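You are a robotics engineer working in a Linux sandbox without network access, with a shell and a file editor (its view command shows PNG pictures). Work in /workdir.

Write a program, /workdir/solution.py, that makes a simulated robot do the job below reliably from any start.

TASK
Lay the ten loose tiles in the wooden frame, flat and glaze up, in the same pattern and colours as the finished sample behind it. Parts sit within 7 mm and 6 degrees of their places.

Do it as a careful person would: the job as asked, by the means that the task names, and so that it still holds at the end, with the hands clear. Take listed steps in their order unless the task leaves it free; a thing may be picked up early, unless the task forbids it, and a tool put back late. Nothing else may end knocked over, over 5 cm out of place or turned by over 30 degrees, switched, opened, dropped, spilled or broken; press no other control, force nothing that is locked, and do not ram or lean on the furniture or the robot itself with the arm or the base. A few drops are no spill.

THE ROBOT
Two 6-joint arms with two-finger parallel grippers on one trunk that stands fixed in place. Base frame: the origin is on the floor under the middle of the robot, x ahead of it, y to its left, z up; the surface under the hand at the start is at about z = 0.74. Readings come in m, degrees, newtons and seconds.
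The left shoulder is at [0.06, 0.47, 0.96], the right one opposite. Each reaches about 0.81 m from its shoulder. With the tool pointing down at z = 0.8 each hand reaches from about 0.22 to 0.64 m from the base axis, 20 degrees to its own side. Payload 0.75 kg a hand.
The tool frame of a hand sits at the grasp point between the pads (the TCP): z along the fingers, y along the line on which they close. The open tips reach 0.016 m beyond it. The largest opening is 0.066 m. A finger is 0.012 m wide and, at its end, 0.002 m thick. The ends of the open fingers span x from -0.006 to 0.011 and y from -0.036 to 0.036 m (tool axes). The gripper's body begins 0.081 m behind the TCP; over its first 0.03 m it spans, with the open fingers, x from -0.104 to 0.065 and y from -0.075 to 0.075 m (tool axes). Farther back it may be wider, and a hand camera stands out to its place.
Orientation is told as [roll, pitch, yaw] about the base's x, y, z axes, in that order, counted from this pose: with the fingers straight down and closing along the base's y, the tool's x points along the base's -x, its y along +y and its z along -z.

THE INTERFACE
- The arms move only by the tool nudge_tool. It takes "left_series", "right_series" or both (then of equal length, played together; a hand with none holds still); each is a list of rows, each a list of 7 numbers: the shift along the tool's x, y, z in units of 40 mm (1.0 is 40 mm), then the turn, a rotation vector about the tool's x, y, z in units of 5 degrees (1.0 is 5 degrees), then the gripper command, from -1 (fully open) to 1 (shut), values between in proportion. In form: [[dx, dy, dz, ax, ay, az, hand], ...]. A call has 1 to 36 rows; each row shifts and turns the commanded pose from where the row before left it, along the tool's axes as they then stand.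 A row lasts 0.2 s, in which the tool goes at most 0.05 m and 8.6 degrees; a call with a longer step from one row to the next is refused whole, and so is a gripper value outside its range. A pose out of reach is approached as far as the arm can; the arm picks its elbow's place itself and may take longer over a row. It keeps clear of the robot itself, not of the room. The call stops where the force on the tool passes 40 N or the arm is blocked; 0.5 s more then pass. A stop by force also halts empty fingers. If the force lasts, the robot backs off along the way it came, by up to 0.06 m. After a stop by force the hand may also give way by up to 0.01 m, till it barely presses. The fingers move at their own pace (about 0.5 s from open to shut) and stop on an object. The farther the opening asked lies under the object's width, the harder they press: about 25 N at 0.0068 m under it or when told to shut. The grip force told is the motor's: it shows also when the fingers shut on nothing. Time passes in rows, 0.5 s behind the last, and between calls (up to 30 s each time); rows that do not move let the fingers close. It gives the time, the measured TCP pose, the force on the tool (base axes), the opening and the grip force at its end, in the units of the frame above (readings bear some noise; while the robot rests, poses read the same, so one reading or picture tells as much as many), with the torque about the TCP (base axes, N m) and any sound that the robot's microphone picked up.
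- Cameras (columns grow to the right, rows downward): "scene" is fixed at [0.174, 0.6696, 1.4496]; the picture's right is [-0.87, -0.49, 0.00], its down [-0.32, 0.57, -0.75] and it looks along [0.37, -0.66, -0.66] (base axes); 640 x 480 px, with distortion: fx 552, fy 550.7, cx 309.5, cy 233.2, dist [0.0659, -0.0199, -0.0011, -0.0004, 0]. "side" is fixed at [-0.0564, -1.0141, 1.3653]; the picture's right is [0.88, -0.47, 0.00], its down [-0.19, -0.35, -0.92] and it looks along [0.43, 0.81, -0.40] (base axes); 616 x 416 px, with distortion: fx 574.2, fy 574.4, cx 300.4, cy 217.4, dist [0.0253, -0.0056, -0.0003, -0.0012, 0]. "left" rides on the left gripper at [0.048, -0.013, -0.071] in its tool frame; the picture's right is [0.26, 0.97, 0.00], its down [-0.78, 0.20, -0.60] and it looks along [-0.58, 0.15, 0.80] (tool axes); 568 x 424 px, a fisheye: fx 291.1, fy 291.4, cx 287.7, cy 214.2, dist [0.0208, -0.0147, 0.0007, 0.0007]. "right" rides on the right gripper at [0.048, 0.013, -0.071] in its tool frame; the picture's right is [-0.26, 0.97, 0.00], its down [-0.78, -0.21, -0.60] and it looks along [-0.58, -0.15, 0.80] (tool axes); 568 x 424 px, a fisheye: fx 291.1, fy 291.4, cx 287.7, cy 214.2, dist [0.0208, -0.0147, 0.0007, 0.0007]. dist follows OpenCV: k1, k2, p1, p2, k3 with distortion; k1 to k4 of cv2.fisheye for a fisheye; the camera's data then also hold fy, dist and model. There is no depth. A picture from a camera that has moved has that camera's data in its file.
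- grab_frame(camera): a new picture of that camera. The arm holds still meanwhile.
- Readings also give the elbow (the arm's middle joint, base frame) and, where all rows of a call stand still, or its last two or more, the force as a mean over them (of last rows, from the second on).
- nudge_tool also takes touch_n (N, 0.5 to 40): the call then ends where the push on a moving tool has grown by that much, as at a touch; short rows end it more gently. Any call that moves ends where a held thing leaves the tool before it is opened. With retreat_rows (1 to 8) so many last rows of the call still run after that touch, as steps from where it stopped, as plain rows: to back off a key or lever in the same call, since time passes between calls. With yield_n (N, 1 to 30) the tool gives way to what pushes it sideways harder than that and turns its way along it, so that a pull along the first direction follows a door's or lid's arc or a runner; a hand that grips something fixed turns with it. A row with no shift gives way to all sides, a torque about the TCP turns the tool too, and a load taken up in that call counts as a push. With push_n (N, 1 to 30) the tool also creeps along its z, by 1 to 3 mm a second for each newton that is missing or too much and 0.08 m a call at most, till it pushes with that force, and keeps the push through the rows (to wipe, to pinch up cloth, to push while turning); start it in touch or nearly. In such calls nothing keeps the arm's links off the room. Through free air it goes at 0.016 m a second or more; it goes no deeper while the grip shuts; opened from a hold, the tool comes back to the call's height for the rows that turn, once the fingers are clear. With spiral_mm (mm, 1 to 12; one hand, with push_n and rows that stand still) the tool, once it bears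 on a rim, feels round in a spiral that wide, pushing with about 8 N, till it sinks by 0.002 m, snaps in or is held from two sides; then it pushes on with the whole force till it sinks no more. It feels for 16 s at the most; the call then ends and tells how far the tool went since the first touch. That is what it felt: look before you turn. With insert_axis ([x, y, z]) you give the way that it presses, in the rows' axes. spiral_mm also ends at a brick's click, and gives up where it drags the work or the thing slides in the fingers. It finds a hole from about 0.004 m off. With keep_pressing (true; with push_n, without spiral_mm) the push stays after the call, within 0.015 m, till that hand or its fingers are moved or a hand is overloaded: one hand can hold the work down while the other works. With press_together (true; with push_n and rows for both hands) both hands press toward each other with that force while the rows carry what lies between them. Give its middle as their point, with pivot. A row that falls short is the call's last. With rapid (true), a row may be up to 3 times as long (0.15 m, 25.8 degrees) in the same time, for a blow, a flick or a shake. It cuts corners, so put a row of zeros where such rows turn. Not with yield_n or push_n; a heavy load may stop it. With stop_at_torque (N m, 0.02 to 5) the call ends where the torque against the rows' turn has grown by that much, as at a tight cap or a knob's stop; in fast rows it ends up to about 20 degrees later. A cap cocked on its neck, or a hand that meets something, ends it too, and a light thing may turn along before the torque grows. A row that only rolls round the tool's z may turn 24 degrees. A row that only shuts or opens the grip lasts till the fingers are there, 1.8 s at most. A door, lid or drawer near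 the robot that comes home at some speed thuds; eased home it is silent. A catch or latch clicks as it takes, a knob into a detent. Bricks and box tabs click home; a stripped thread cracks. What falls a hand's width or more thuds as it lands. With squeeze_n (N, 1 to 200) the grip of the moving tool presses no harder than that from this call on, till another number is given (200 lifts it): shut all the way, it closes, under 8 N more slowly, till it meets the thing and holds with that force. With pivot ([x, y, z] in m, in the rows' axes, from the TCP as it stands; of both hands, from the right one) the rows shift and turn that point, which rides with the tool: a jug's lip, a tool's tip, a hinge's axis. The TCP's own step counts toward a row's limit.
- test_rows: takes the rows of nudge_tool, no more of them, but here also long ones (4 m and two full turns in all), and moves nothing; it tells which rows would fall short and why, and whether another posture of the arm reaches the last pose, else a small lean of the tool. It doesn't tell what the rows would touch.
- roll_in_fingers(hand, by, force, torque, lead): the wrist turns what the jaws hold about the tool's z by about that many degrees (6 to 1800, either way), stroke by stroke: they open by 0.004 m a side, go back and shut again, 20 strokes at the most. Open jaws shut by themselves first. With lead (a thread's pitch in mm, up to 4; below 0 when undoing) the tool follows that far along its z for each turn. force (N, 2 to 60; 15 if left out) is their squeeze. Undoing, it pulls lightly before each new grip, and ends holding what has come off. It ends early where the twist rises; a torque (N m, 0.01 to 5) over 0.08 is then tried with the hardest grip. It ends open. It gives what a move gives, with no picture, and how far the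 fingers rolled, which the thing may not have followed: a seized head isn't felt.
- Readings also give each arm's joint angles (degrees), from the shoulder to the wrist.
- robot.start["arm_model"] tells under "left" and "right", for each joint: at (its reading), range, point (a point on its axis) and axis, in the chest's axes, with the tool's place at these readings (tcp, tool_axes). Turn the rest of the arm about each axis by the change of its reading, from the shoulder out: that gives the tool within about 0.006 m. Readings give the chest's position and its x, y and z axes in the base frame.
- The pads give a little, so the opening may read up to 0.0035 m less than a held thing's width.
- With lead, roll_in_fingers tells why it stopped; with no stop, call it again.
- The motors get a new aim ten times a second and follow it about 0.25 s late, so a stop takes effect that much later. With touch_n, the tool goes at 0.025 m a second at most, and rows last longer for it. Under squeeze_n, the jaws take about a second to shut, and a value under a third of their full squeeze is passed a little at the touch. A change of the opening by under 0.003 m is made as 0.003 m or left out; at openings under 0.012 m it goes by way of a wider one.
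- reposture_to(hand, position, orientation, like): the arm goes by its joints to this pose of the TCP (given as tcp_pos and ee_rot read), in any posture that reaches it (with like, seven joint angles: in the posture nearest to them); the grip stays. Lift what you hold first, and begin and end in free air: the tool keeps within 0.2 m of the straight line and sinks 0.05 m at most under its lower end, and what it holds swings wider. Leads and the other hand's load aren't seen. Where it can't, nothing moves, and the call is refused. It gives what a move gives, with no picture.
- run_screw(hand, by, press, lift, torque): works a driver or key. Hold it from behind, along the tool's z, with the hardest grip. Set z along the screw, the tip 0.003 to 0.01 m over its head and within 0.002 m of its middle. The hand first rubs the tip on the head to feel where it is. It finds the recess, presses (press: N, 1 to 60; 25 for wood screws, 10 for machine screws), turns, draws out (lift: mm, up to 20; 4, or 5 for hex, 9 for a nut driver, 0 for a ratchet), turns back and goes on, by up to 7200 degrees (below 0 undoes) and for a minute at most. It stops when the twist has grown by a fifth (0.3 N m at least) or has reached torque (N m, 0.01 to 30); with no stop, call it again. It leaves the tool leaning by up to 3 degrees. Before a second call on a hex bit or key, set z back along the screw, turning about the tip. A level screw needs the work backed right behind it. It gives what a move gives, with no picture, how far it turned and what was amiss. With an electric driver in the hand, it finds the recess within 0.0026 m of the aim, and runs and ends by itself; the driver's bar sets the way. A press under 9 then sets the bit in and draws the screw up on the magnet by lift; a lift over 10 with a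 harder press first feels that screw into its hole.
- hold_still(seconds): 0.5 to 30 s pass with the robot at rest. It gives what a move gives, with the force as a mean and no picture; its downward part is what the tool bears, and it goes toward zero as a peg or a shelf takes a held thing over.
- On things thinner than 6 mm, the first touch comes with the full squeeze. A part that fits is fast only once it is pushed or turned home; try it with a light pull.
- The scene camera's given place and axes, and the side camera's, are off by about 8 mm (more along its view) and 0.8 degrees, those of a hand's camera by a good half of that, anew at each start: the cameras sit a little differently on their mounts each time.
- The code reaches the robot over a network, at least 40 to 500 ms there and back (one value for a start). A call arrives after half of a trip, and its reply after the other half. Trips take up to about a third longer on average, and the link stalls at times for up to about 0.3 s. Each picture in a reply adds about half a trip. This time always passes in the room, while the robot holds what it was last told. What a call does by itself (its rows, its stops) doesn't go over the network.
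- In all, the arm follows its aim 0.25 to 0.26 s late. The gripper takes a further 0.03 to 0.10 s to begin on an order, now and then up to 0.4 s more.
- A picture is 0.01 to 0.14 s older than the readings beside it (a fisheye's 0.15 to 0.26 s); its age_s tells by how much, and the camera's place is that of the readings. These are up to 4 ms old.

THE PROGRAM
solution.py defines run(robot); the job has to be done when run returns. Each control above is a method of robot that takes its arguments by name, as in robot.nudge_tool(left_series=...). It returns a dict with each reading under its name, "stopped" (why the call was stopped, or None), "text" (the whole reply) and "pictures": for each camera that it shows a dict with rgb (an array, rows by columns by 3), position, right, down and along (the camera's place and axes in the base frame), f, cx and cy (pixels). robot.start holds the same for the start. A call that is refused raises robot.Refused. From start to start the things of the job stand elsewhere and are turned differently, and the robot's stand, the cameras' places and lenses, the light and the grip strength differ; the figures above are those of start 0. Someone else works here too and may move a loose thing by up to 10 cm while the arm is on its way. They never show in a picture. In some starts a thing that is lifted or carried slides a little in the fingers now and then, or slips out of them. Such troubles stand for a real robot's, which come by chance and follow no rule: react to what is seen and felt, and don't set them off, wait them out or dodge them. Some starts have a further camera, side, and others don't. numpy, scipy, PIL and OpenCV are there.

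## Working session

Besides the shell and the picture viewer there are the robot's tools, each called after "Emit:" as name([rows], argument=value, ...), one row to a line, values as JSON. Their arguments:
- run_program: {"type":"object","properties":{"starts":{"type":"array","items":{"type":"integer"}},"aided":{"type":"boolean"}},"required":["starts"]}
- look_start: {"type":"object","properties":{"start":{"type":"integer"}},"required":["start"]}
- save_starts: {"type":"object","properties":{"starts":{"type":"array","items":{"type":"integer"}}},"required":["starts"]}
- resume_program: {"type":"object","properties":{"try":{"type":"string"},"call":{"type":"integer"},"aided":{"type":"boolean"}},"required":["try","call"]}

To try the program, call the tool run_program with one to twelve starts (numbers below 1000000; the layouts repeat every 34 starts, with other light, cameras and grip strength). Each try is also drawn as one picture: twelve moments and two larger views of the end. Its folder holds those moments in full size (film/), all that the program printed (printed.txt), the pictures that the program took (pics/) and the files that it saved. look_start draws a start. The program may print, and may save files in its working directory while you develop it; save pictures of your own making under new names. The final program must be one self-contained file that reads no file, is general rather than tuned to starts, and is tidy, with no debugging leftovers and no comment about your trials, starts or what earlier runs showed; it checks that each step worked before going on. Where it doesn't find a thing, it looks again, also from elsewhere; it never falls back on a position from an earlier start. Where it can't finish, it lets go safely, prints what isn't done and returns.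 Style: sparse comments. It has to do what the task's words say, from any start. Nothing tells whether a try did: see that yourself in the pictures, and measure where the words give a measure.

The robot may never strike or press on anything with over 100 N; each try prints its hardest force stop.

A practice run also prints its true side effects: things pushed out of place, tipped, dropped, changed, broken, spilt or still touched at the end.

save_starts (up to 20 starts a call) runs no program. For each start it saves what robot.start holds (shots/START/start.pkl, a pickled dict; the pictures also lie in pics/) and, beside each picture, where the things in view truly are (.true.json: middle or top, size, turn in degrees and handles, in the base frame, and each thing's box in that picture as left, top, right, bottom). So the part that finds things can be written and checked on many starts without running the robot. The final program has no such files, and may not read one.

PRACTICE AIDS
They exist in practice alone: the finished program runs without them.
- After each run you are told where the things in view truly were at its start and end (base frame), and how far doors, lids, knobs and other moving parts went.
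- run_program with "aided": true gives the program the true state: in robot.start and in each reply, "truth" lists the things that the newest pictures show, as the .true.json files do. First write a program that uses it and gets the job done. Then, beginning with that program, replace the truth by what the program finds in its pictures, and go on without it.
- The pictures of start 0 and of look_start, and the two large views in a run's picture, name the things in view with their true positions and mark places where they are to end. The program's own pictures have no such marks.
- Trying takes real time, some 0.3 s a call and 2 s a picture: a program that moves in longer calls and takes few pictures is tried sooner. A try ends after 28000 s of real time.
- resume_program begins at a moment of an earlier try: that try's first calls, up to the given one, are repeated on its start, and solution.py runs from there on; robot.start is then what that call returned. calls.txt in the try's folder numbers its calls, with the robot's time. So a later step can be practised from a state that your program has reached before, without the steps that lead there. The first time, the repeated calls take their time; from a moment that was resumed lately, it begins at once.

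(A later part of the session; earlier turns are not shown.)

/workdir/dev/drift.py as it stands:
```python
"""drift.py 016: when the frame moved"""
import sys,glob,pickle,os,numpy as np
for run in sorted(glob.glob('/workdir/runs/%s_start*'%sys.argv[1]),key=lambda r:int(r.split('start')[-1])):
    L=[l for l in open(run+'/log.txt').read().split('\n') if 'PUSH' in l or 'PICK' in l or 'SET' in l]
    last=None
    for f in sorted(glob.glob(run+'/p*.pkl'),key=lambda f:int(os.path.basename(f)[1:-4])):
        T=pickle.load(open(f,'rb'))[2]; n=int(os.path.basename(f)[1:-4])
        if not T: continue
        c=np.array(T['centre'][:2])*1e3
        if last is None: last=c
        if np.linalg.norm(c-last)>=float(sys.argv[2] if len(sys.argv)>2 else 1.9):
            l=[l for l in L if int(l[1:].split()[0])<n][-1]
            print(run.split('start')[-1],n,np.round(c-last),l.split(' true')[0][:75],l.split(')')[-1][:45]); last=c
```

```bash
cd /workdir/dev && cat p7_job.py
```

```text
class Job:
    def __init__(self, robot):
        self.robot = robot
        self.arms = [Arm(robot, name) for name in ("left", "right")]
        self.cameras = [name for name in ("scene", "side") if name in robot.start["pictures"]]
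        self.arm = self.world = self.plan = self.held = self.hold = None
        self.stirred, self.inspected = [], False

    def picture(self, camera):
        return View(self.robot.grab_frame(camera=camera)["pictures"][camera])

    def glance(self, camera):
        """Look through a fixed camera."""
        view, world = self.picture(camera), self.world
        align(view, world.bodies, world.bodies, {view: full_root(0.014, DEG)}, ((30, 100), (6, 10), (3, 1)))
        return view if world.observe(view, full_root(0.003, 0.2 * DEG), []) else None

    def look(self, *watched, wide=False):
        """Look through the working hand's camera and bring the arm's model and the world up to date."""
        arm, world, tile = self.arm, self.world, self.held
        view = self.picture(arm.name)
        if tile and arm.gap < WIDTH - 0.01:
            self.let_slip()
            raise Upset("the tile slipped out")
        if wide:
            steady = [body for body in world.bodies if body is not tile]
            edges = align(view, steady, steady, {view: arm.sight(view)}, ((70, 300), (16, 30), (4, 1)))
            if edges and edges.fit.mean() > 0.3:
                arm.learn(edges.moved[view])
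        root, held = arm.sight(view), None
        if tile:
            p, R, _ = arm.pose()
            tile.p, tile.R, tile.carrier = p + R @ self.hold[0], R @ self.hold[1], view
            axes = tile.R @ about_z(np.pi / 2 * (abs(self.hold[1][1, 0]) > 0.7))
            held = tile, np.kron(np.eye(2), axes) * [0.004, 0.001, 0.003, 1.5 * DEG, 5 * DEG, 1.5 * DEG]
            align(view, world.bodies, [tile], dict([held]), ((40, 80), (10, 10)))
        for other in self.stirred:
            world.refit(view, other)
        near = [body for body in world.bodies if any(np.linalg.norm(body.p - other.p) < 0.2 for other in self.stirred)]
        edges = world.observe(view, root, world.bodies if wide else [*watched, *near], held)
        self.stirred = []
        if edges:
            arm.learn(edges.moved[view], edges.narrow[view])
            if tile:
                (p, R, _), (eye, axes) = arm.pose(), arm.camera()
                Q = axes @ view.R.T
                self.hold = R.T @ (eye + Q @ (tile.p - view.p) - p), R.T @ Q @ tile.R
        else:
            arm.sight(view)
        world.review(view)
        for body in watched if arm.tip[2] > CARRY_Z - 0.015 else []:
            if body.shown < 3 or body.fit < 0.3:
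                body.found = bool(world.refit(view, body) or world.refit(view, body, 0.015, 12 * DEG))
        if not all(body.found for body in (world.frame, *watched)):
            raise Upset("something has moved")
        return view if edges else None

    def let_slip(self):
        tile, self.held = self.held, None
        tile.p, tile.found, tile.carrier = self.arm.tip * LEVEL + UP * FLOOR_Z, False, None

    def travel(self, tip, R, opening=None):
        """Rise, cross high enough over everything and come down to a pose."""
        arm, path = self.arm, None
        boxes = self.world.boxes(self.held) if self.world else []
        points = hand_points(OPEN, 0.005)
        if self.held:
            points = np.vstack([points, self.hold[0] + self.held.corners @ self.hold[1].T])
        if opening is not None and arm.tip[2] < CARRY_Z - 0.012:
            self.rise()
        arm.grip = arm.grip if opening is None else opening
        for height in (CARRY_Z, 0.825, 0.86, 0.91):
            over = np.r_[tip[:2], max(tip[2], height)]
            if path and not arm.postures(over, R):
                break
            up = arm.line(arm.tip + UP * max(height - arm.tip[2], 0), 0.012)
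            across = arm.route(over, R, up[-1])
            path = up + up[-1:] + across + (across[-1:] + arm.route(tip, R, across[-1], 0.015) if over[2] > tip[2] else [])
            if min(clearance(p + points @ Q.T, boxes) for p, Q, _ in map(arm.pose, across)) > 0.009:
                break
        arm.follow(path)

    def rise(self, back=np.zeros(3)):
        """Back off and lift the hand straight up to carrying height."""
        arm = self.arm
        tip = arm.tip + back
        up = arm.line(tip) if back.any() else []
        arm.follow(up + [arm.approach(np.r_[tip[:2], z], arm.pose()[1], arm.q, [0, 1, 2])
                         for z in np.linspace(tip[2], max(CARRY_Z, tip[2]), 5)[1:]])

    def settle(self, point, R, offset=np.zeros(3), slack=0.001, free=True):
        """Bring a point that rides with the hand to a place: with the wrist if need be, then finely without it."""
        arm = self.arm
        p, Q, _ = arm.pose()
        twist = turn_of(R @ Q.T)
        if free and (abs(twist[2]) > DEG or np.linalg.norm(twist) > 2.5 * DEG or np.linalg.norm(point - Q @ offset - p) > 0.015):
            arm.follow(arm.route(point - R @ offset + UP * 0.004, R, arm.q, 0.01))
        for _ in range(2):
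            p, Q, _ = arm.pose()
            if np.linalg.norm(point - Q @ offset - p) > slack:
                arm.follow(arm.line(point - Q @ offset), free)

    def park(self):
        if self.arm:
            self.travel(np.array([0.25, 0.45 * self.arm.side, 0.98]), TOOL_DOWN, None if self.held else OPEN)
            self.arm = None

    def use(self, arm):
        if arm is not self.arm:
            self.park()
            self.arm = arm

    def visit(self, arm, spot, height, azimuth, lean):
        """Hold the open hand over a spot, or as near to it as the arm reaches."""
        self.use(arm)
        tip, R = np.r_[spot[:2], height], leaning(-arm.side * azimuth * DEG, lean * DEG)
        while arm.spare(tip, R) < 0.02:
            tip = tip + 0.01 * heading(bearing(arm.shoulder - tip))
        self.travel(tip, R, None if self.held else OPEN)

    def find_frame(self):
        """Find the frame through a fixed camera, or else through a hand's; all else is placed relative to it."""
        ahead = np.array([0.55, 0, 0])
        for self.arm in self.arms:
            self.park()
        for camera in self.cameras + self.arms:
            if camera in self.arms:
                self.visit(camera, ahead - [0.12, 0, 0], 0.95, 30, 20)
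                view = self.picture(camera.name)
            else:
                view = self.picture(camera)
            frame = frame_in(view, ahead, 0.3)
            if frame and frame.fit > 0.4:
                align(view, [frame], [frame], {view: full_root(0.008, 0.8 * DEG), frame: flat_root(0.03, 3 * DEG)}, ((4, 1), (3, 1)))
                self.world = World(frame)
                return self.world.discover(view, [BOARD_Z + THICK], TILES)
        raise Stuck("the frame was not found")

    def take_stock(self, view):
        if view:
            self.world.discover(view, [BOARD_Z + THICK], TILES)
            self.world.study(view)

    def calibrate(self, arm):
        """Learn an arm's errors from several views of the kit, and where its camera sees its fingers."""
        views = []
        for x, y, *stance in ((-0.09, 0.26, 0.92, 0, 0), (-0.07, 0.09, 0.88, 20, 30), (-0.06, 0.22, 0.84, 90, 35),
                              (-0.15, 0.2, 0.9, 30, 0), (-0.1, 0.3, 0.88, -30, 10)):
            self.visit(arm, self.world.frame.p + [x, y * arm.side, 0], *stance)
            if view := self.look(wide=True):
                self.take_stock(view)
                views.append(view)
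            if len(views) > 2 and (tip := seen_tip(views, arm)) is not None:
                return arm.learn_tip(tip)
        raise Stuck("the %s hand could not be placed" % arm.name)

    def survey(self):
        """Calibrate both arms, find all tiles and read the sample."""
        world = self.world
        for arm in self.arms:
            self.calibrate(arm)
        more = itertools.product(((0.9, -30, 10), (0.86, 50, 25), (0.95, 0, -10)), (0.34, 0.18), self.arms)
        for camera in [*self.cameras, *more, None]:
            reading = world.pattern()
            if reading and reading[1] == 0 and len(world.readings) > 1:
                break
            if camera in self.cameras:
                self.park()
                self.take_stock(self.glance(camera))
            elif camera:
                stance, y, arm = camera
                self.visit(arm, world.frame.p + [-0.06, y * arm.side, 0], *stance)
                self.take_stock(self.look(wide=True))
        if not reading or reading[1] > 1:
            raise Stuck("the tiles and the sample could not be matched")
        world.tiles = world.bodies[1:]
        self.plan = Planner(world, self.arms, reading[0])

    def search(self, lost):
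        """Look for a lost thing round its last place, then from elsewhere."""
        world = self.world
        near, far = sorted(self.arms, key=lambda arm: np.linalg.norm(arm.shoulder - lost.p))
        near, far = (self.arm, self.arm) if self.held else (near, far)
        looks = [(near, lost.p - [0.03, 0, 0], 0.9, 0, 5), (near, lost.p + [0, 0.05 * near.side, 0], 0.88, 70, 15),
                 (far, lost.p - [0.05, 0, 0], 0.92, 40, 20)]
        looks += [(arm, world.frame.p + [-0.08, y * arm.side, 0], 0.93, azimuth, 5)
                  for azimuth in (0, 45) for arm in (near, far) for y in (0.1, 0.3)]
        for stance in looks:
            self.visit(*stance)
            if lost is world.frame:
                view = self.picture(self.arm.name)
                self.arm.sight(view)
                world.refind_frame(view)
            elif view := self.look():
                world.discover(view, np.array([BOARD_Z, FLOOR_Z - 0.005, FLOOR_Z, FLOOR_Z + 0.008]) + THICK, 0)
            if lost.found:
                return
        raise Stuck("the frame was lost" if lost is world.frame else "a %s tile was lost" % lost.colour)

    def hover(self, arm, tile, tip, R, opening):
        """Go over the place of a grasp or push and check that the tile is still as planned for."""
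        before = tile.place(tile.corners)
        self.use(arm)
        self.travel(np.r_[tip[:2], max(CARRY_Z, tip[2] + 0.025)], R, opening)
        self.look(tile)
        if np.abs(tile.place(tile.corners) - before).max() > 0.005:
            raise Upset("the tile lies otherwise than thought")

    def pick(self, grasp):
        arm, tile = grasp.arm, grasp.tile
        self.hover(arm, tile, tile.place(grasp.point), tile.R @ grasp.axes, grasp.opening)
        tip, R = tile.place(grasp.point), tile.R @ grasp.axes
        self.settle(tip + UP * 0.011, R, slack=0.0015)
        self.stirred = [tile]
        for _ in range(3):
            self.settle(tip, R, slack=0.0012, free=False)
            self.look(tile)
            tip, miss = tile.place(grasp.point), tile.place(grasp.point) - arm.tip
            if np.linalg.norm(miss) > 0.009:
                raise Upset("the fingers are not round the tile")
            if abs(miss[2]) < 0.0015 and np.linalg.norm(miss) < 0.003:
                break
        arm.fingers(0)
        if not WIDTH - 0.005 < arm.gap < WIDTH + 0.004:
            self.stirred = [tile]
            arm.fingers(grasp.opening)
            raise Upset("the grasp failed")
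        p, R, _ = arm.pose()
        self.held, self.hold = tile, (R.T @ (tile.p - p) * [1, 0, 1], R.T @ tile.R)
        tile.carrier = None
        self.rise()
        self.look()

    def release_height(self, landing):
        """How far over its landing a tile has to be let go for the opening fingers to clear everything."""
        points = np.vstack([hand_points(WIDTH), hand_points(RELEASE)]) - self.hold[0]
        lifts = np.arange(0.002, 0.03, 0.0005)
        clear = clearance(landing.place + lifts[:, None, None] * UP + points @ landing.R.T, self.world.boxes(self.held)) > 0.0016
        return lifts[clear].min(initial=lifts[-1])

    def set_down(self, slot):
        arm, tile, plan = self.arm, self.held, self.plan

        def aim(before=None):
            places, yaws, costs, lined = plan.spots(slot)
            costs = costs + (60 * np.linalg.norm(places - before.place, axis=1) if before else 0)
            landing = plan.landing(arm, tile, self.hold, (places, yaws, costs, lined), arm.pose()[1], 0 if before else 0.0015)
            if landing.cost == np.inf:
                raise Stuck("there is no place to set a tile down")
            return landing

        def miss(landing):
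            p, R, _ = arm.pose()
            offsets = self.hold[0] + tile.corners @ self.hold[1].T
            return np.abs((p + offsets @ R.T - landing.place - (offsets - self.hold[0]) @ landing.R.T)[:, :2]).max()

        landing = aim()
        self.travel((landing.place - landing.R @ self.hold[0]) * LEVEL + UP * CARRY_Z, landing.R)
        self.look()
        landing = aim(landing)
        for hovering in (True, False):
            for _ in range(3):
                if miss(landing) > (0.03 if hovering else 0.004):
                    raise Upset("the tile is not over its place")
                lift = self.release_height(plan.snug(arm, slot, landing, self.hold))
                self.settle(landing.place + UP * (max(lift + 0.004, THICK + 0.0035) if hovering else lift),
                            landing.R, self.hold[0], 0.0008, hovering)
                self.look()
                landing = aim(landing)
                if miss(landing) < (0.0014 if hovering else 0.002):
                    break
        for _ in range(2):
            snug = plan.snug(arm, slot, landing, self.hold)
            if np.abs(snug.place - tile.p)[:2].max() > 0.001:
                self.settle(snug.place + UP * self.release_height(snug), snug.R, self.hold[0], 0.0008, False)
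                self.look()
        p, R, _ = arm.pose()
        tile.p, tile.R = p + R @ self.hold[0], R @ self.hold[1]
        self.world.lay(tile)
        self.held, self.stirred = None, [tile]
        arm.fingers(RELEASE)
        self.rise()
        self.look(tile)

    def push(self, push):
        arm, tile, frame = push.arm, push.tile, self.world.frame

        def start():
            depth = tile.half[2] - push.contact[2]
            return tile.place(push.contact - push.way * push.standoff) - nose(push.axes, depth, tile.R @ push.normal)

        self.hover(arm, tile, start(), push.axes, 0)
        self.settle(start() + UP * 0.01, push.axes, slack=0.0015)
        self.settle(start(), push.axes, free=False)
        self.look(tile)
        self.stirred = [tile]
        if arm.tip[2] > start()[2] + 0.003:
            raise Upset("the fingers did not get down beside the tile")
        way, touch = tile.R @ push.way, tile.place(push.contact)
        length = max((frame.place(push.end) - touch) @ way, 0)
        for stage in np.linspace(0, length, int(length / 0.012) + 2)[1:].tolist() + [length]:
            p, R, _ = arm.pose()
            goal = touch + way * stage - nose(R, tile.half[2] - push.contact[2], tile.R @ push.normal)
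            if (goal - p) @ way > 0.001:
                arm.follow(arm.line(goal, 0.004), False)
        tile.p = tile.p + way * LEVEL * max(length - (goal - arm.tip) @ way, 0)
        self.rise(-way * 0.003)
        self.look(tile)

    def recover(self):
        """Get the hand up and clear after an upset, and see how things stand."""
        arm = self.arm
        if self.held and arm.gap < WIDTH - 0.01:
            self.let_slip()
        self.rise()
        if arm.adrift:
            arm.anchor()
        if self.plan and self.world.frame.found:
            self.look()

    def advance(self, slot):
        self.plan.arm, self.inspected = self.arm, False
        slot.tries += 1
        if slot.tries > 30:
            raise Stuck("%s would not go in" % slot)
        for margin in (0.003, 0.0015, 0.0):
            move = self.plan.next_move(slot, margin)
            if move:
                return self.push(move) if isinstance(move, Push) else self.pick(move)
            if self.world.seated(slot, *LOOSE):
                slot.done = True
                return
        slot.tries += 3
        slot.tile.found = False

    def inspect(self):
        """Look the finished work over with both hands."""
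        world = self.world
        for arm in sorted(self.arms, key=lambda arm: arm is not self.arm):
            self.visit(arm, world.frame.p + [-0.04, 0.05 * arm.side, 0], 0.87, 45, 25)
            self.stirred = list(world.tiles)
            self.look()
        self.inspected = True

    def open_slots(self):
        for slot in self.plan.slots:
            slot.done = self.world.seated(slot, *(LOOSE if slot.done or slot.tries > 5 else TIGHT)) and slot.tile is not self.held
        return [slot for slot in self.plan.slots if not slot.done]

    def step(self):
        """Do the next thing; False once all tiles have been seen in their places."""
        world = self.world
        if not self.plan:
            self.survey() if world else self.find_frame()
            return True
        slots = self.open_slots()
        lost = [body for body in (world.frame, *world.tiles) if not body.found]
        if lost and (lost[0] is world.frame or not self.held):
            self.search(lost[0])
        elif self.held:
            self.set_down(next(slot for slot in slots if slot.tile is self.held))
        elif slots:
            self.advance(min(slots, key=lambda slot: np.abs(world.frame.local(slot.tile.p)).max() > FRAME_OUT + 0.01))
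        elif not self.inspected:
            self.inspect()
        else:
            return False
        return True

    def work(self, step, tries):
        """Repeat a step until it says that it is through, recovering from upsets."""
        upset = False
        for _ in range(tries):
            try:
                if upset and self.arm:
                    self.recover()
                upset = False
                if not step():
                    return
            except (Upset, self.robot.Refused):
                upset = True
        raise Stuck("too many steps went wrong")

    def withdraw(self):
        """Set down anything held where the hand is and take the hand away."""
        if self.held:
            arm = self.arm
            middle = arm.tip + arm.pose()[1] @ self.hold[0]
            drop = self.world.support(self.held) - 0.003
            arm.follow(arm.line(arm.tip - UP * np.clip(drop, 0, middle[2] - BOARD_Z)), False)
            arm.fingers(RELEASE)
            self.held = None
        self.park()


def run(robot):
    job = Job(robot)
    try:
        job.work(job.step, 250)
        print("All tiles are laid.")
    except Stuck as trouble:
        left = [str(slot) for slot in job.open_slots()] if job.plan else ["all tiles"]
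        print("Stopped, as %s. Not laid: %s." % (trouble, "; ".join(left) or "none"))
    try:
        job.work(job.withdraw, 4)
    except Stuck:
        print("The hand could not be taken away.")
```

```bash
cd /workdir/dev && cat p4_find.py h1.py; cat ev.py seg.sh lib.py; ls /workdir /workdir/* | head -80
```

```text
def grid(a, b):
    return np.stack(np.meshgrid(a, b, indexing="ij"), -1).reshape(-1, 2)


def visible_tones(view, bodies, points):
    distance = np.linalg.norm(points - view.p, axis=1)
    clear = view.shows(points) & (cast(view.p, (points - view.p) / distance[:, None], bodies)[0] > distance - 0.002)
    return tone(sample(view.rgb, view.pixels(points)[None])[0])[clear]


def wood_tone(view, bodies, frame):
    """The board's tone, which serves as the picture's white balance; None if little of it shows."""
    flat = grid(np.linspace(-0.13, 0.13, 14), np.linspace(-0.4, 0.4, 40))
    tones = visible_tones(view, bodies, frame.p + np.c_[flat, np.full(len(flat), BOARD_Z - FLOOR_Z)] @ frame.R.T)
    return np.median(tones, 0) if len(tones) > 30 else None


def hues_of(chroma, white=0.36):
    """How much of each glaze's colour a chroma shows; white gets a fixed share."""
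    size = np.linalg.norm(GLAZES, axis=1)
    along = chroma @ GLAZES.T / size
    across = np.sqrt(np.maximum((chroma ** 2).sum(-1)[..., None] - along ** 2, 0))
    return np.insert(np.clip((along - across) / size, 0, 1), 0, white, axis=-1)


def tile_hues(view, bodies, tile, wood):
    """Hues of a tile's top and of those sides that show large enough, and the top's tone."""
    flat = grid(np.linspace(-0.75, 0.75, 7), np.linspace(-0.75, 0.75, 5))
    top = visible_tones(view, bodies, tile.p + (np.c_[flat, np.ones(len(flat))] * tile.half) @ tile.R.T)
    if len(top) < 12:
        return hues_of(np.zeros(2)), None
    hues = np.percentile(hues_of(top[:, 1:] - wood[1:] + WOOD), 60, axis=0)
    for k in range(4):
        line = heading(k * np.pi / 2) + np.linspace(-0.7, 0.7, 9)[:, None] * heading((k + 1) * np.pi / 2)
        line = tile.p + (line * tile.half + UP * 0.001) @ tile.R.T
        side = visible_tones(view, bodies, line)
        if len(side) > 6 and np.linalg.norm(view.pixels(line[4]) - view.pixels(line[4] + UP * THICK)) > 9:
            hues = np.maximum(hues, 0.6 * hues_of(np.median(side, 0)[1:] - wood[1:] + WOOD))
    return hues, np.median(top, 0)


def edge_maps(view, centre, yaw, span, cell, length):
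    """Tone steps across x and across y, averaged along that length, on a level plane seen from above."""
    n, k = int(2 * span / cell) | 1, int(length / cell) | 1
    u = (np.arange(n) - n // 2) * cell
    px = view.pixels(centre + np.c_[grid(u, u), np.zeros(n * n)] @ about_z(yaw).T).reshape(n, n, 2)
    tones, hidden = tone(sample(cv2.GaussianBlur(view.rgb, (0, 0), 0.7), px)), sample(view.hidden, px, 1)
    for angle in np.arange(0, 90, 5):
        M = cv2.getRotationMatrix2D((n // 2, n // 2), -float(angle), 1)
        turned, blind = cv2.warpAffine(tones, M, (n, n)), cv2.warpAffine(hidden, M, (n, n), borderValue=1)
        maps = []
        for axis, box in enumerate(((k, 1), (1, k))):
            step = sum(np.roll(turned, -d, axis) - np.roll(turned, d, axis) for d in (1, 2)) / 2
            maps.append(cv2.blur(step * (cv2.blur(blind, (5, 5)) < 0.01)[..., None], box))
        yield yaw + angle * DEG, maps


def peaks(score, least, yaw, centre, cell):
    spots = np.argwhere((score > least) & (score == cv2.dilate(score, np.ones((15, 15), np.uint8))))
    return [(score[i, j], centre + about_z(yaw) @ [(i - len(score) // 2) * cell, (j - len(score) // 2) * cell, 0])
            for i, j in spots]


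def frame_in(view, centre, span):
    """The best fitting frame within that span of a place, or None."""
    cell, found, centre = 0.004, [], np.r_[centre[:2], RAIL_Z]
    step = tone(PAINT["rail"][0]) - tone(PAINT["floor"][0])
    inner, outer = round(FRAME_IN / cell), round(FRAME_OUT / cell)
    for yaw, maps in edge_maps(view, centre, 0, span + FRAME_OUT, cell, 0.18):
        sides = []
        for axis, sign in itertools.product((0, 1), (1, -1)):
            inward = cv2.dilate(sign * maps[axis] @ step, np.ones((3, 3), np.uint8))
            outward = cv2.dilate(-sign * maps[axis] @ step, np.ones((3, 3), np.uint8))
            sides.append(np.clip(np.minimum(np.roll(inward, -sign * inner, axis), 1.5 * np.roll(outward, -sign * outer, axis))
                                 / (step @ step), 0, 0.8))
        found += [(*spot, yaw) for spot in peaks(np.mean(sides, 0), 0.2, yaw, centre, cell)]
    best = None
    for _, p, yaw in sorted(found, key=lambda spot: -spot[0])[:4]:
        frame = Frame(p, wrap(yaw, np.pi / 2))
        edges = align(view, [frame], [frame], {frame: flat_root(0.005, 3 * DEG)}, ((10, 10), (4, 1), (3, 1)))
        if edges and edges.count > 80:
            frame.fit, frame.shown = edges.fit.mean(), edges.count
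            if best is None or frame.fit > best.fit:
                best = frame
    return best


def tile_spots(view, centre, span, height):
    """Places, turns and cell counts where the view shows the outline of a tile's top at that height."""
    cell, found, centre = 0.0025, [], np.r_[centre[:2], height]
    half = round(WIDTH / 2 / cell)
    for yaw, maps in edge_maps(view, centre, 0, span, cell, 0.036):
        steps = [np.tanh(np.sqrt(np.einsum("ijk,ijk->ij", m, m)) / 0.17) for m in maps]
        shapes = [(1, yaw, 0, [np.roll(steps[axis], d, axis) for axis in (0, 1) for d in (half, -half)])]
        for axis in (0, 1):
            sides = [np.roll(steps[axis], d, axis) for d in (2 * half, -2 * half)]
            sides += [np.roll(steps[1 - axis], (d, e), (0, 1)) for d in (half, -half) for e in (half, -half)]
            shapes.append((2, yaw + axis * np.pi / 2, 0.5 * steps[axis], sides))
        inside = 0.3 * np.maximum(*steps)
        for cells, long_way, seam, sides in shapes:
            score = (np.mean(sides, 0) + np.min(sides, 0)) / 2 - np.maximum(seam, inside)
            found += [(*spot, long_way, cells) for spot in peaks(score, 0.38, yaw, centre, cell)]
    kept = []
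    for spot in sorted(found, key=lambda spot: -spot[0]):
        if all(np.linalg.norm(spot[1] - other[1]) > 0.012 or spot[3] != other[3] for other in kept):
            kept.append(spot)
    return kept[:24]


def read_sample(view, frame, wood):
    """Hues of the sample's cells and the strength of the seams below and right of them; None if not in view."""
    def spread(u, v, yaw):
        return (u[..., None] * np.array([np.cos(SAMPLE_SLOPE), 0, np.sin(SAMPLE_SLOPE)])
                + v[..., None] * np.array([0.0, 1.0, 0.0])) @ about_z(yaw).T

    tones = tone(cv2.GaussianBlur(view.rgb, (0, 0), 0.7))
    steep = np.sqrt(sum((cv2.Sobel(tones, -1, *d) ** 2).sum(2) for d in ((1, 0), (0, 1))))
    steep = cv2.GaussianBlur(np.tanh(steep / 0.3) * (1 - view.hidden), (0, 0), 1)
    middles = ((CELLS - 1) / 2 - np.arange(CELLS)) * PITCH
    lines, runs = (CELLS / 2 - np.arange(CELLS + 1)) * PITCH, (middles[:, None] + [-0.012, 0.012]).ravel()
    on, off = (np.vstack([grid(a, runs), grid(runs, a)]) for a in (lines, middles))
    weights = np.r_[np.full(len(on), 1 / len(on)), np.full(len(off), -1 / len(off))]
    centre, yaw = np.r_[frame.p[:2] + [0.25, 0], SAMPLE_Z], 0
    for shifts, spins in ((grid(np.arange(-0.08, 0.081, 0.006), np.arange(-0.15, 0.151, 0.004)), np.arange(-12, 13, 4)),
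                          (grid(*[np.arange(-0.006, 0.007, 0.0015)] * 2), np.arange(-3, 3.1, 1))):
        centres, turns = centre + np.c_[shifts, np.zeros(len(shifts))], yaw + spins * DEG
        scores = np.array([sample(steep, view.pixels(centres[:, None] + spread(*np.vstack([on, off]).T, a))) @ weights
                           for a in turns])
        i, j = np.unravel_index(scores.argmax(), scores.shape)
        centre, yaw = centres[j], turns[i]
    cells = grid(middles, middles)[:, None] + grid(*[np.linspace(-0.016, 0.016, 4)] * 2)
    cells = centre + spread(cells[..., 0], cells[..., 1], yaw)
    if scores.max() < 0.46 or view.shows(cells.reshape(-1, 3)).mean() < 0.97:
        return None
    chroma = sample(tones, view.pixels(cells))[..., 1:] - wood[1:] + WOOD
    seams = [[sample(steep, view.pixels(centre + spread(*(grid(middles, middles) + side).T, yaw))[None])[0]
              for side in sides] for sides in ([(-PITCH / 2, d) for d in (-0.015, 0, 0.015)],
                                               [(d, -PITCH / 2) for d in (-0.015, 0, 0.015)])]
    return np.median(hues_of(chroma, 0.22), axis=1), np.median(seams, axis=1)


def best_pattern(hues, seams, tiles):
    """The slots for these tiles that agree best with the sample's hues and seams, or None."""
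    @functools.cache
    def fill(free, stock):
        if not free:
            return 0, ()
        cell, best = free[0], (-np.inf, ())
        shapes = [((cell,), 0), ((cell, cell + CELLS), seams[0][cell])]
        shapes += [((cell, cell + 1), seams[1][cell])] if (cell + 1) % CELLS else []
        for (cells, seam), (count, colour) in itertools.product(shapes, set(stock)):
            if len(cells) == count and set(cells) <= set(free):
                i = stock.index((count, colour))
                score, rest = fill(tuple(c for c in free if c not in cells), stock[:i] + stock[i + 1:])
                best = max(best, (score + hues[cells, COLOURS.index(colour)].sum() - seam, ((cells, colour), *rest)))
        return best

    score, parts = fill(tuple(range(CELLS ** 2)), tuple(sorted((tile.cells, tile.colour) for tile in tiles)))
    return [Slot(*part) for part in parts] if np.isfinite(score) else None


def seen_tip(views, arm):
    """Where a hand's camera sees TIP between the open fingers, in its own axes; None if they do not stand out."""
    view, ends = views[-1], []
    view.p, view.R = arm.mount
    brightest = np.max([other.rgb.max(2) for other in views], axis=0)
    for side in (-1, 1):
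        corner = view.pixels(TIP + [0, side * arm.gap / 2, 0]).astype(int) - 55
        patch = brightest[corner[1]:corner[1] + 110, corner[0]:corner[0] + 110]
        patch = cv2.resize(patch, None, fx=4, fy=4, interpolation=cv2.INTER_CUBIC)
        limit = np.mean(np.percentile(patch, (5, 5, 75)))
        dark = cv2.morphologyEx((patch < limit).astype(np.uint8), cv2.MORPH_OPEN, np.ones((5, 5), np.uint8))
        _, labels, stats, _ = cv2.connectedComponentsWithStats(dark)
        finger = np.argwhere(labels == 1 + stats[1:, cv2.CC_STAT_AREA].argmax())[:, ::-1]
        ends.append((finger[(finger @ [0.6 * side, 1]).argmin()] + 0.5) / 4 - 0.5 + corner)
    rays = view.rays(ends)
    ranges, residue = np.linalg.lstsq(np.c_[-rays[0], rays[1]], [0, arm.gap, 0], rcond=None)[:2]
    tip = ranges @ rays / 2
    return tip @ view.R if residue[0] < 0.002 ** 2 and np.linalg.norm(view.p + tip - TIP) < 0.02 else None
import sys, time, traceback, pickle
sys.path.insert(0, '/workdir/dev')
from dbg import Rec, overlay, dump, undump
RESUME, CUT = None, 9999
_run = run
def run(robot):
    robot = Rec(robot); L = robot.log; S = {'n': 0, 'job': None}
    def name(t): return 'frame' if isinstance(t, Frame) else '%s%d' % (t.colour[0].upper(), t.cells) + ('#%d' % S['job'].world.tiles.index(t) if t in S['job'].world.tiles else '')
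    def loc(t):
        w = S['job'].world
        s = '%s(%.1f,%.1f,%.1f y%.1f t%.1f%s fit%.2f/%d)' % (name(t), *(w.frame.local(t.p) * 1e3), (t.yaw - w.frame.yaw) / DEG, t.tilt / DEG, '' if t.flat else ' PROP', t.fit, t.shown)
        if not t.found: s += 'LOST'
        T = robot.truth or []
        fr = [x for x in T if x['name'] == 'wooden frame']
        if fr: S['fr'] = fr[0]
        c = [x for x in T if x['name'] == ('oblong tile' if getattr(t, 'cells', 0) == 2 else 'square tile')]
        if c and 'fr' in S and t is not w.frame:
            F = Frame(S['fr']['centre'], wrap(S['fr']['yaw'] * DEG, np.pi / 2))
            x = min(c, key=lambda x: np.linalg.norm(F.local(np.array(x['centre'])) - w.frame.local(t.p)))
            d = (F.local(np.array(x['centre'])) - w.frame.local(t.p)) * 1e3
            s += ' true+(%.1f,%.1f,%.1f y%.1f t%.0f)' % (*d, wrap(x['yaw'] * DEG - F.yaw - t.yaw + w.frame.yaw, t.period) / DEG, x['tilt'])
        return s
    def wrapm(cls, k, before=None, after=None):
        f = getattr(cls, k)
        def g(self, *a, **kw):
            if before: before(self, *a, **kw)
            r = None
            try:
                r = f(self, *a, **kw); return r
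            finally:
                if after: after(self, r, *a, **kw)
        setattr(cls, k, g)
    wrapm(Job, '__init__', after=lambda j, r, *a: S.update(job=j))
    def obs(w, e, view, *a, **k):
        S['n'] += 1; S['e'] = e
        overlay(view, e, 'v%03d.jpg' % robot.n)
    wrapm(World, 'observe', after=obs)
    def looked(j, r, *watched, **k):
        e = S.get('e')
        L('  look', j.arm.name[0], 'fit %.2f' % e.fit.mean() if e else 'NOFIT', 'tip', np.round(j.world.frame.local(j.arm.tip) * 1e3, 1), *[loc(t) for t in ([j.held] if j.held else []) + list(watched)])
    def prelook(j, *w, **k): dump((j, w, k), 'l%03d.pkl' % (robot.n + 1), globals())
    def pic(j, v, c):
        with open('p%03d.pkl' % robot.n, 'wb') as f: pickle.dump((robot.last['pictures'][c], robot.truth, S.get('fr')), f)
    wrapm(Job, 'picture', after=pic)
    wrapm(Job, 'look', before=prelook, after=looked)
    mf = open('moves.txt', 'w')
    def pre(a, path, free=True): S['q0'] = a.q
    def post(a, r, path, free=True):
        r2 = lambda v: np.round(v, 2).tolist()
        print(robot.n, a.name[0], int(free), 'dq', r2((path[-1] - S['q0']) / DEG), 'miss', r2((a.q - path[-1]) / DEG), 'lag', r2((a.q - a.command) / DEG), 'mm', r2((a.tip - a.pose(path[-1])[0]) * 1e3), 'q5 %.0f' % (a.q[4] / DEG), file=mf, flush=True)
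    wrapm(Arm, 'follow', before=pre, after=post)
    def mv(j, m):
        R = m.axes if isinstance(m, Push) else m.tile.R @ m.axes
        L('PUSH' if isinstance(m, Push) else 'PICK', m.arm.name, loc(m.tile), 'az%d lean%d' % (bearing(R[:, 2]) / DEG, np.arccos(-R[2, 2]) / DEG), 'cost', m.cost,
          *(['dir%d len%.1f' % (bearing(m.tile.R @ m.way) / DEG, np.linalg.norm(j.world.frame.place(m.end) - m.tile.place(m.contact)) * 1e3), 'at', m.contact * 1e3] if isinstance(m, Push) else ['pt', m.point * 1e3, 'open', m.opening * 1e3]))
    wrapm(Job, 'pick', before=mv); wrapm(Job, 'push', before=mv)
    wrapm(Job, 'set_down', before=lambda j, s: L('SET', str(s), 'slot', s.middle * 1e3, 'hold', j.hold[0] * 1e3, 'gap', j.arm.gap * 1e3), after=lambda j, r, s: L('  misfit', np.array(j.world.misfit(s)) * [1e3, 1 / DEG]))
    wrapm(Job, 'release_height', after=lambda j, r, l: L('  landing', np.round(j.world.frame.local(l.place) * 1e3, 1), 'lift', r * 1e3, 'cost', l.cost))
    wrapm(Job, 'search', before=lambda j, t: L('SEARCH', loc(t)), after=lambda j, r, t: L('  ->', loc(t)))
    wrapm(Job, 'recover', before=lambda j: L('RECOVER'))
    wrapm(Job, 'inspect', after=lambda j, r: L('INSPECTED', *['\n   %s %s' % (np.round(np.array(j.world.misfit(s)) * [1e3, 1 / DEG], 1), loc(s.tile)) for s in j.plan.slots]))
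    def surveyed(j, r):
        L('SURVEY', 'frame', j.world.frame.p * 1e3, j.world.frame.yaw / DEG, 'readings', len(j.world.readings), *['\n   ' + loc(t) + str(np.round(t.hues, 2)) for t in j.world.tiles])
        for a in j.arms: L(a.name, 'err', a.error[:6] / DEG, a.error[6:9] * 1e3, a.error[9:12] / DEG, a.error[12:] * 1e3)
        if j.plan: L(*['\n   %s <- %s' % (s, name(s.tile)) for s in j.plan.slots])
    wrapm(Job, 'survey', after=surveyed)
    wrapm(Job, 'take_stock', after=lambda j, r, v: L('  stock', len(j.world.bodies) - 1, 'readings', len(j.world.readings)))
    def snap(j, slot): dump((j, slot), 's%03d.pkl' % robot.n, globals())
    wrapm(Job, 'advance', before=snap)
    Upset.__init__ = lambda s, *a: (Exception.__init__(s, *a), L('UPSET', *a))[0]
    Stuck.__init__ = lambda s, *a: (Exception.__init__(s, *a), L('STUCK', *a))[0]
    t0 = time.process_time()
    if RESUME:
        old = undump('/workdir/runs/%s/s%03d.pkl' % RESUME[:2], globals(), robot)[0]; robot.n = RESUME[1]
        def init(j, r): j.__dict__.update(old.__dict__); S['job'] = j
        Job.__init__ = init
    def cut(j, s):
        if robot.n > CUT: raise Stuck('cut')
    wrapm(Job, 'advance', before=cut)
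    try:
        _run(robot)
    except Exception:
        L(traceback.format_exc()); print(traceback.format_exc()[-600:])
    L('END cpu', time.process_time() - t0)
    print('calls', robot.n, 'clock', robot.clock)
"""summary of runs: ev.py 016"""
import sys,glob,re,pickle,os,numpy as np
for run in sorted(glob.glob('/workdir/runs/%s_start*'%sys.argv[1]),key=lambda r:int(r.split('start')[-1])):
    L=open(run+'/log.txt').read().split('\n')
    c=lambda k:sum(k in l for l in L)
    ups={}
    for l in L:
        if 'UPSET' in l: k=l.split('UPSET ')[1][:60]; k=re.sub(r'stopped in row \d+ \(\w+ hand\): ','',l.split('UPSET ')[1])[:28]; ups[k]=ups.get(k,0)+1
    fr=[]
    for f in sorted(glob.glob(run+'/p*.pkl'),key=lambda f:int(os.path.basename(f)[1:-4]))[::-1]:
        T=pickle.load(open(f,'rb'))[2]
        if T: fr=T; break
    print(run.split('/')[-1],'pick',c('PICK'),'push',c('PUSH'),'search',c('SEARCH'),'insp',c('INSPECTED'),'nofit',c('NOFIT'),'frame',fr and (fr['centre'][:2],fr['yaw']),ups)
#!/bin/bash
# seg.sh RUN a b : log and moves between calls
cd /workdir/runs/$1; (awk -v a=$2 -v b=$3 '{n=substr($1,2)+0; if(substr($1,1,1)=="[" && n>=a && n<=b) print n+0.5, $0}' log.txt; [ -z "$4" ] && awk -v a=$2 -v b=$3 '{if($1>=a && $1<=b) print $1, $0}' moves.txt) | sort -s -n -k1,1 | cut -d' ' -f2- | sed 's/, /,/g' | cut -c1-175
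import pickle,json,time,os,sys
for f in('p1_base.py','p2_vision.py','p3_arm.py','p4_find.py','p5_world.py','p6_plan.py','p7_job.py'):
    if os.path.exists('/workdir/dev/'+f): exec(compile(open('/workdir/dev/'+f).read(),f,'exec'))
from dbg import overlay
np.set_printoptions(precision=2,suppress=True,linewidth=200)
COLS=['green','blue','white','white','green','white','green','yellow','blue','yellow']
def load(s): return pickle.load(open('/workdir/shots/%d/start.pkl'%s,'rb'))
def true_world(s):
    best=None
    for c in('scene','side','left','right'):
        f='/workdir/shots/%d/pics/000_%s.true.json'%(s,c)
        if not os.path.exists(f): continue
        T=json.load(open(f))['things']; t=[x for x in T if x['name'] in('oblong tile','square tile')]; fr=[x for x in T if x['name']=='wooden frame']
        if len(t)==10 and fr: return [Tile(x['centre'],x['yaw']*DEG,c,1+(x['size'][0]>0.07)) for x,c in zip(t,COLS)],Frame(fr[0]['centre'],0)
    return None
def restore(path):
    from dbg import undump
    return undump(path,globals(),None)
def restore_old(path):
    d=pickle.load(open(path,'rb')); s=int(path.split('_start')[1].split('/')[0])
    st=load(s if os.path.exists('/workdir/shots/%d'%s) else 0)
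    class Rb: start=st
    job=Job(Rb); fr=Frame(d['frame']['p'],0); fr.R=d['frame']['R']; w=job.world=World(Frame(d['board']['p']-[0.01,0,0],bearing(d['board']['R'][:,0]))); w.frame=fr
    for t in d['tiles']:
        T=Tile(t['p'],0,t['colour'],t['cells']); T.R,T.flat,T.found=t['R'],t['flat'],t['found']; T.carrier=fr if T.flat and w.level(T.p)==FLOOR_Z else None; w.tiles.append(T)
    for a in job.arms:
        a.error,a.q=d['arms'][a.name]['error'],d['arms'][a.name]['q']; a.command=a.q; a.aim=a.forward(a.q)[:2]
        if a.name==d['arm']: job.arm=a
    pl=job.plan=Planner.__new__(Planner); pl.world,pl.arms,pl.arm,pl.rng,pl.slots=w,job.arms,job.arm,np.random.default_rng(0),[]
    for x in d['slots']:
        S=Slot(x['cells'],x['colour']); S.tile,S.done,S.tries,S.widened=w.tiles[x['tile']],x['done'],x['tries'],x['widened']; pl.slots.append(S)
    return job,pl.slots[d['slot']]
/workdir/solution.py

/workdir:
__pycache__
dev
pics
runs
shots
solution.py
start0
view

/workdir/__pycache__:
solution.cpython-313.pyc

/workdir/dev:
__pycache__
b.sh
build.sh
cal1.py
cal2.py
cal3.py
cal4.py
chk1.py
chk2.py
chk3.py
col.py
d1.py
d2.py
dbg.py
disc.pkl
drift.py
e1.py
e2.py
e3.py
e4.py
e5.py
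e6.py
e7.py
ev.py
fing.py
fr.pkl
fr1.py
fr2.py
fr3.py
h1.py
kin.py
lib.py
mkviews.py
mont.py
o.py
old
p1_base.py
p2_vision.py
p3_arm.py
p4_find.py
p5_world.py
p6_plan.py
p7_job.py
poses.pkl
seg.sh
smp.py
smp2.py
smp3.py
sp.py
t_dbg.py
t_disc.py
t_find.py
t_plan.py
t_rep.py
t_smp.py
t_tip.py
t_tr.py
tips.py
tips2.py
views.pkl
vis0.py

/workdir/pics:
```

```bash
cd /workdir/runs && cat 016_start*/replies.txt | sed -E 's/[-0-9.]+/N/g' | cut -c1-260 | sort | uniq -c | sort -rn | head -30; cat ../dev/dbg.py; du -sh /workdir/runs; df -h /workdir
```

```text
   1837 #N nudge_tool {'right_series': N} clock: N | left_tcp_pos: [N, N, N] | left_ee_rot: [N, N, N] | left_ft_force: [N, N, N] | left_torque: [N, N, N] | left_finger_gap: N | left_finger_force: N | left_joint angles: [N, N, N, N, N, N, N] | left_elbow: [N, N, N] | r
   1710 #N nudge_tool {'left_series': N} clock: N | left_tcp_pos: [N, N, N] | left_ee_rot: [N, N, N] | left_ft_force: [N, N, N] | left_torque: [N, N, N] | left_finger_gap: N | left_finger_force: N | left_joint angles: [N, N, N, N, N, N, N] | left_elbow: [N, N, N] | ri
    887 #N grab_frame {'camera': 'right'} 
    855 #N grab_frame {'camera': 'left'} 
    136 #N nudge_tool {'left_series': N} clock: N | left_tcp_pos: [N, N, N] | left_ee_rot: [N, N, N] | left_ft_force: [N, N, N] | left_mean force: [N, N, N] | left_torque: [N, N, N] | left_finger_gap: N | left_finger_force: N | left_joint angles: [N, N, N, N, N, N, N]
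    119 #N nudge_tool {'right_series': N} clock: N | left_tcp_pos: [N, N, N] | left_ee_rot: [N, N, N] | left_ft_force: [N, N, N] | left_mean force: [N, N, N] | left_torque: [N, N, N] | left_finger_gap: N | left_finger_force: N | left_joint angles: [N, N, N, N, N, N, N
     16 #N grab_frame {'camera': 'scene'} 
     10 #N reposture_to {'hand': 'left', 'position': [N, N, N], 'orientation': [N, N, N], 'like': [N, N, N, N, N, N, N]} clock: N | left_tcp_pos: [N, N, N] | left_ee_rot: [N, N, N] | left_ft_force: [N, N, N] | left_torque: [N, N, N] | left_finger_gap: N | left_finger_
      4 #N grab_frame {'camera': 'side'} 
      3 #N reposture_to {'hand': 'right', 'position': [N, N, N], 'orientation': [N, N, N], 'like': [N, N, N, N, N, N, N]} clock: N | left_tcp_pos: [N, N, N] | left_ee_rot: [N, N, N] | left_ft_force: [N, N, N] | left_torque: [N, N, N] | left_finger_gap: N | left_finger
      2 #N nudge_tool {'left_series': N} clock: N | left_tcp_pos: [N, N, N] | left_ee_rot: [N, N, N] | left_ft_force: [N, N, N] | left_torque: [N, N, N] | left_finger_gap: N | left_finger_force: N | left_joint angles: [N, N, N, N, N, N, N] | left_elbow: [N, N, N] | le
import numpy as np, cv2, pickle
class Rec:
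    """logs calls"""
    def __init__(s,robot): s._r=robot; s.start=robot.start; s.Refused=robot.Refused; s.truth=robot.start.get('truth'); s.f=open('log.txt','w'); s.n=0; s.clock=0; s.g=open('replies.txt','w')
    def __getattr__(s,k):
        if k.startswith('__'): raise AttributeError(k)
        fn=getattr(s._r,k)
        def call(**a):
            r=s.last=fn(**a); s.n+=1
            print('#%d'%s.n,k,{x:(len(y) if 'series' in x else y) for x,y in a.items()},'' if k=='grab_frame' else r.get('text','').replace('\n',' | '),file=s.g,flush=True)
            if r.get('truth'): s.truth=r['truth']
            if r.get('clock'): s.clock=r['clock']
            if r.get('stopped'): s.log('STOP',r['stopped'])
            for l in r.get('text','').split('\n'):
                if 'sound' in l.lower() or 'heard' in l.lower(): s.log('SOUND',l)
            return r
        return call
    def __getstate__(s): return {}
    def log(s,*a):
        print('[%d %.0fs]'%(s.n,s.clock),*[np.round(x.astype(float),1 if np.abs(x).max()>30 else 2).tolist() if isinstance(x,np.ndarray) else (round(float(x),2) if isinstance(x,(float,np.floating)) else x) for x in a],file=s.f,flush=True)
def overlay(view,e,name,k=1):
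    im=cv2.resize(view.rgb.astype(np.uint8),None,fx=k,fy=k,interpolation=cv2.INTER_CUBIC)
    if e is not None and e.count:
        for p,f in zip(e.px,e.fit):
            cv2.circle(im,tuple(int(round(v*8)) for v in((p+.5)*k-.5)),10,(0,255,0) if f>0.3 else(255,0,0),-1,cv2.LINE_AA,3)
    if name: cv2.imwrite(name,im[:,:,::-1],[cv2.IMWRITE_JPEG_QUALITY,85])
    return im

def dump(obj,path,G):
    class P(pickle.Pickler):
        def persistent_id(s,o):
            if isinstance(o,type) and o.__name__ in('Job','World','Planner','Arm','Friction','Body','Tile','Frame','Slot','View'): return o.__name__
            if isinstance(o,Rec): return 'robot'
            if isinstance(o,G['View']): return 'none'
            if isinstance(o,dict) and 'pictures' in o and o['pictures']: return ('state',{k:v for k,v in o.items() if k!='pictures'})
    with open(path,'wb') as f: P(f).dump(obj)
def undump(path,G,robot):
    class U(pickle.Unpickler):
        def persistent_load(s,k): return k[1] if isinstance(k,tuple) else robot if k=='robot' else None if k=='none' else G[k]
    return U(open(path,'rb')).load()
2.9G	/workdir/runs
Filesystem      Size  Used Avail Use% Mounted on
/dev/vda        252G  4.5G   77G   6% /
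```

```bash
cd /workdir/dev && python3 ev.py 016; python3 drift.py 016 2
```

```text
016_start2 pick 11 push 11 search 1 insp 1 nofit 0 frame ([0.546, 0.011], -90.0) {'something has moved': 1}
016_start3 pick 14 push 7 search 3 insp 1 nofit 0 frame ([0.545, 0.01], -90.0) {'the held thing left the tool': 2, 'the arm fell short': 1, 'the tile is not over its pla': 3, 'something has moved': 1, 'the fingers did not get down': 1}
016_start4 pick 12 push 8 search 0 insp 1 nofit 0 frame ([0.545, 0.01], -90.0) {'the arm fell short': 1, 'the tile is not over its pla': 1}
016_start6 pick 12 push 13 search 3 insp 1 nofit 0 frame ([0.555, 0.015], -89.0) {'the tile lies otherwise than': 2, 'the arm fell short': 2, 'something has moved': 1}
016_start7 pick 11 push 6 search 0 insp 1 nofit 0 frame ([0.546, 0.011], -90.0) {'the tile lies otherwise than': 1}
016_start8 pick 11 push 22 search 2 insp 1 nofit 1 frame ([0.596, 0.013], -90.0) {'something has moved': 1, 'the held thing left the tool': 1}
016_start9 pick 11 push 7 search 1 insp 1 nofit 0 frame ([0.548, -0.042], -91.0) {'the grasp failed': 1, 'the tile is not over its pla': 3}
016_start10 pick 11 push 5 search 1 insp 1 nofit 0 frame ([0.545, 0.01], -90.0) {'the tile is not over its pla': 4}
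016_start11 pick 11 push 13 search 2 insp 1 nofit 0 frame ([0.545, 0.013], -90.0) {'something has moved': 2, 'the arm fell short': 4, 'the fingers did not get down': 2, 'the tile is not over its pla': 1}
016_start12 pick 1 push 0 search 2 insp 0 nofit 15 frame ([0.545, 0.01], -90.0) {'something has moved': 1}
016_start13 pick 14 push 6 search 2 insp 2 nofit 2 frame ([0.549, 0.011], -90.0) {'the arm fell short': 4, 'the tile is not over its pla': 1, 'the held thing left the tool': 1, 'something has moved': 1, 'the tile lies otherwise than': 1}
016_start24 pick 12 push 22 search 1 insp 1 nofit 0 frame ([0.601, 0.014], -89.0) {'the arm fell short': 1}
6 291 [11.  4.] [275 392s] PUSH right B1#0(78.8,-20.0,5.0 y-0.1 t0.0 fit0.66/38)  az39 lean47 cost 0.35 dir-19 len23.0 at [-25
7 361 [2. 1.] [359 463s] SET the blue tile at row 4, column 3 slot [-78.0, -26.0, 5.0] ho [359 463s] SET the blue tile at row 4, column
8 115 [0. 3.] [112 156s] PICK right W2#3(5.7,-235.7,-7.0 y88.2 t0.0 fit0.00/0)  az87 lean41 cost 4.32 pt [-23.8, 0.0, 0.0] o
9 89 [ 1. -2.] [87 169s] PICK right B1#1(64.7,-348.9,-7.0 y7.6 t0.0 fit0.00/0)  az7 lean47 cost 0.53 pt [0.0, 0.0, 0.0] open
9 371 [2. 0.] [369 533s] PUSH left G2#7(-25.6,-0.4,5.0 y90.2 t0.0 fit0.69/31)  az-69 lean47 cost 0.28 dir-90 len2.7 at [51.
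11 200 [0. 3.] [198 284s] PUSH left W2#5(66.7,25.8,5.0 y176.5 t0.0 fit0.44/13)  az10 lean47 cost 0.71 dir-23 len23.0 at [51.
13 59 [ 3. -1.] [56 92s] UPSET the arm fell short [56 92s] UPSET the arm fell short
13 262 [1. 2.] [260 352s] PUSH right B1#0(50.1,-26.4,5.0 y-1.1 t0.0 fit0.68/11)  az40 lean47 cost 0.34 dir9 len23.0 at [-25.0
24 575 [3. 2.] [573 656s] PUSH right G2#6(26.1,-46.5,5.0 y88.6 t0.0 fit0.44/17)  az38 lean47 cost 0.21 dir-1 len4.5 at [-17.9
24 586 [3. 2.] [584 666s] PICK right W2#9(-92.9,-239.0,-7.0 y92.5 t0.0 fit0.00/0)  az93 lean35 cost 0.19 pt [0.0, 0.0, 0.0] ope
```

```bash
cd /workdir/runs && cat 016_start*/replies.txt | tr '|' '\n' | grep -v -E '^ ?(left|right)_|^#|chest' | sed -E 's/[-0-9.]+/N/g' | cut -c1-300 | sort | uniq -c | sort -rn | head -30; grep -h "out of reach" 016_start*/replies.txt | tr '|' '\n' | grep "out of reach" | head -20; rm -f 00*/p*.pkl 01[0-4]*/p*.pkl; du -sh .
```

```text
   1956  right joints allow a turn about the tool's z of: [N, N] 
   1848  left joints allow a turn about the tool's z of: [N, N] 
      3  stopped in row N (left hand): the held thing left the tool; the commanded pose is now the measured one
      2  right hand out of reach, approached as far as the arm can: row N (row N: the arm can't take that pose from this posture; short by N m and N degrees) 
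      2  left hand out of reach, approached as far as the arm can: row N (row N: the arm can't take that pose from this posture; short by N m and N degrees) 
      1  stopped in row N (right hand): the held thing left the tool; the commanded pose is now the measured one
 left hand out of reach, approached as far as the arm can: row 16 (row 16: the arm can't take that pose from this posture; short by 0.012 m and 1.0 degrees) 
 left hand out of reach, approached as far as the arm can: row 16 (row 16: the arm can't take that pose from this posture; short by 0.012 m and 1.0 degrees) 
 right hand out of reach, approached as far as the arm can: row 14 (row 14: the arm can't take that pose from this posture; short by 0.01 m and 1.0 degrees) 
 right hand out of reach, approached as far as the arm can: row 14 (row 14: the arm can't take that pose from this posture; short by 0.009 m and 1.0 degrees) 
2.9G	.
```

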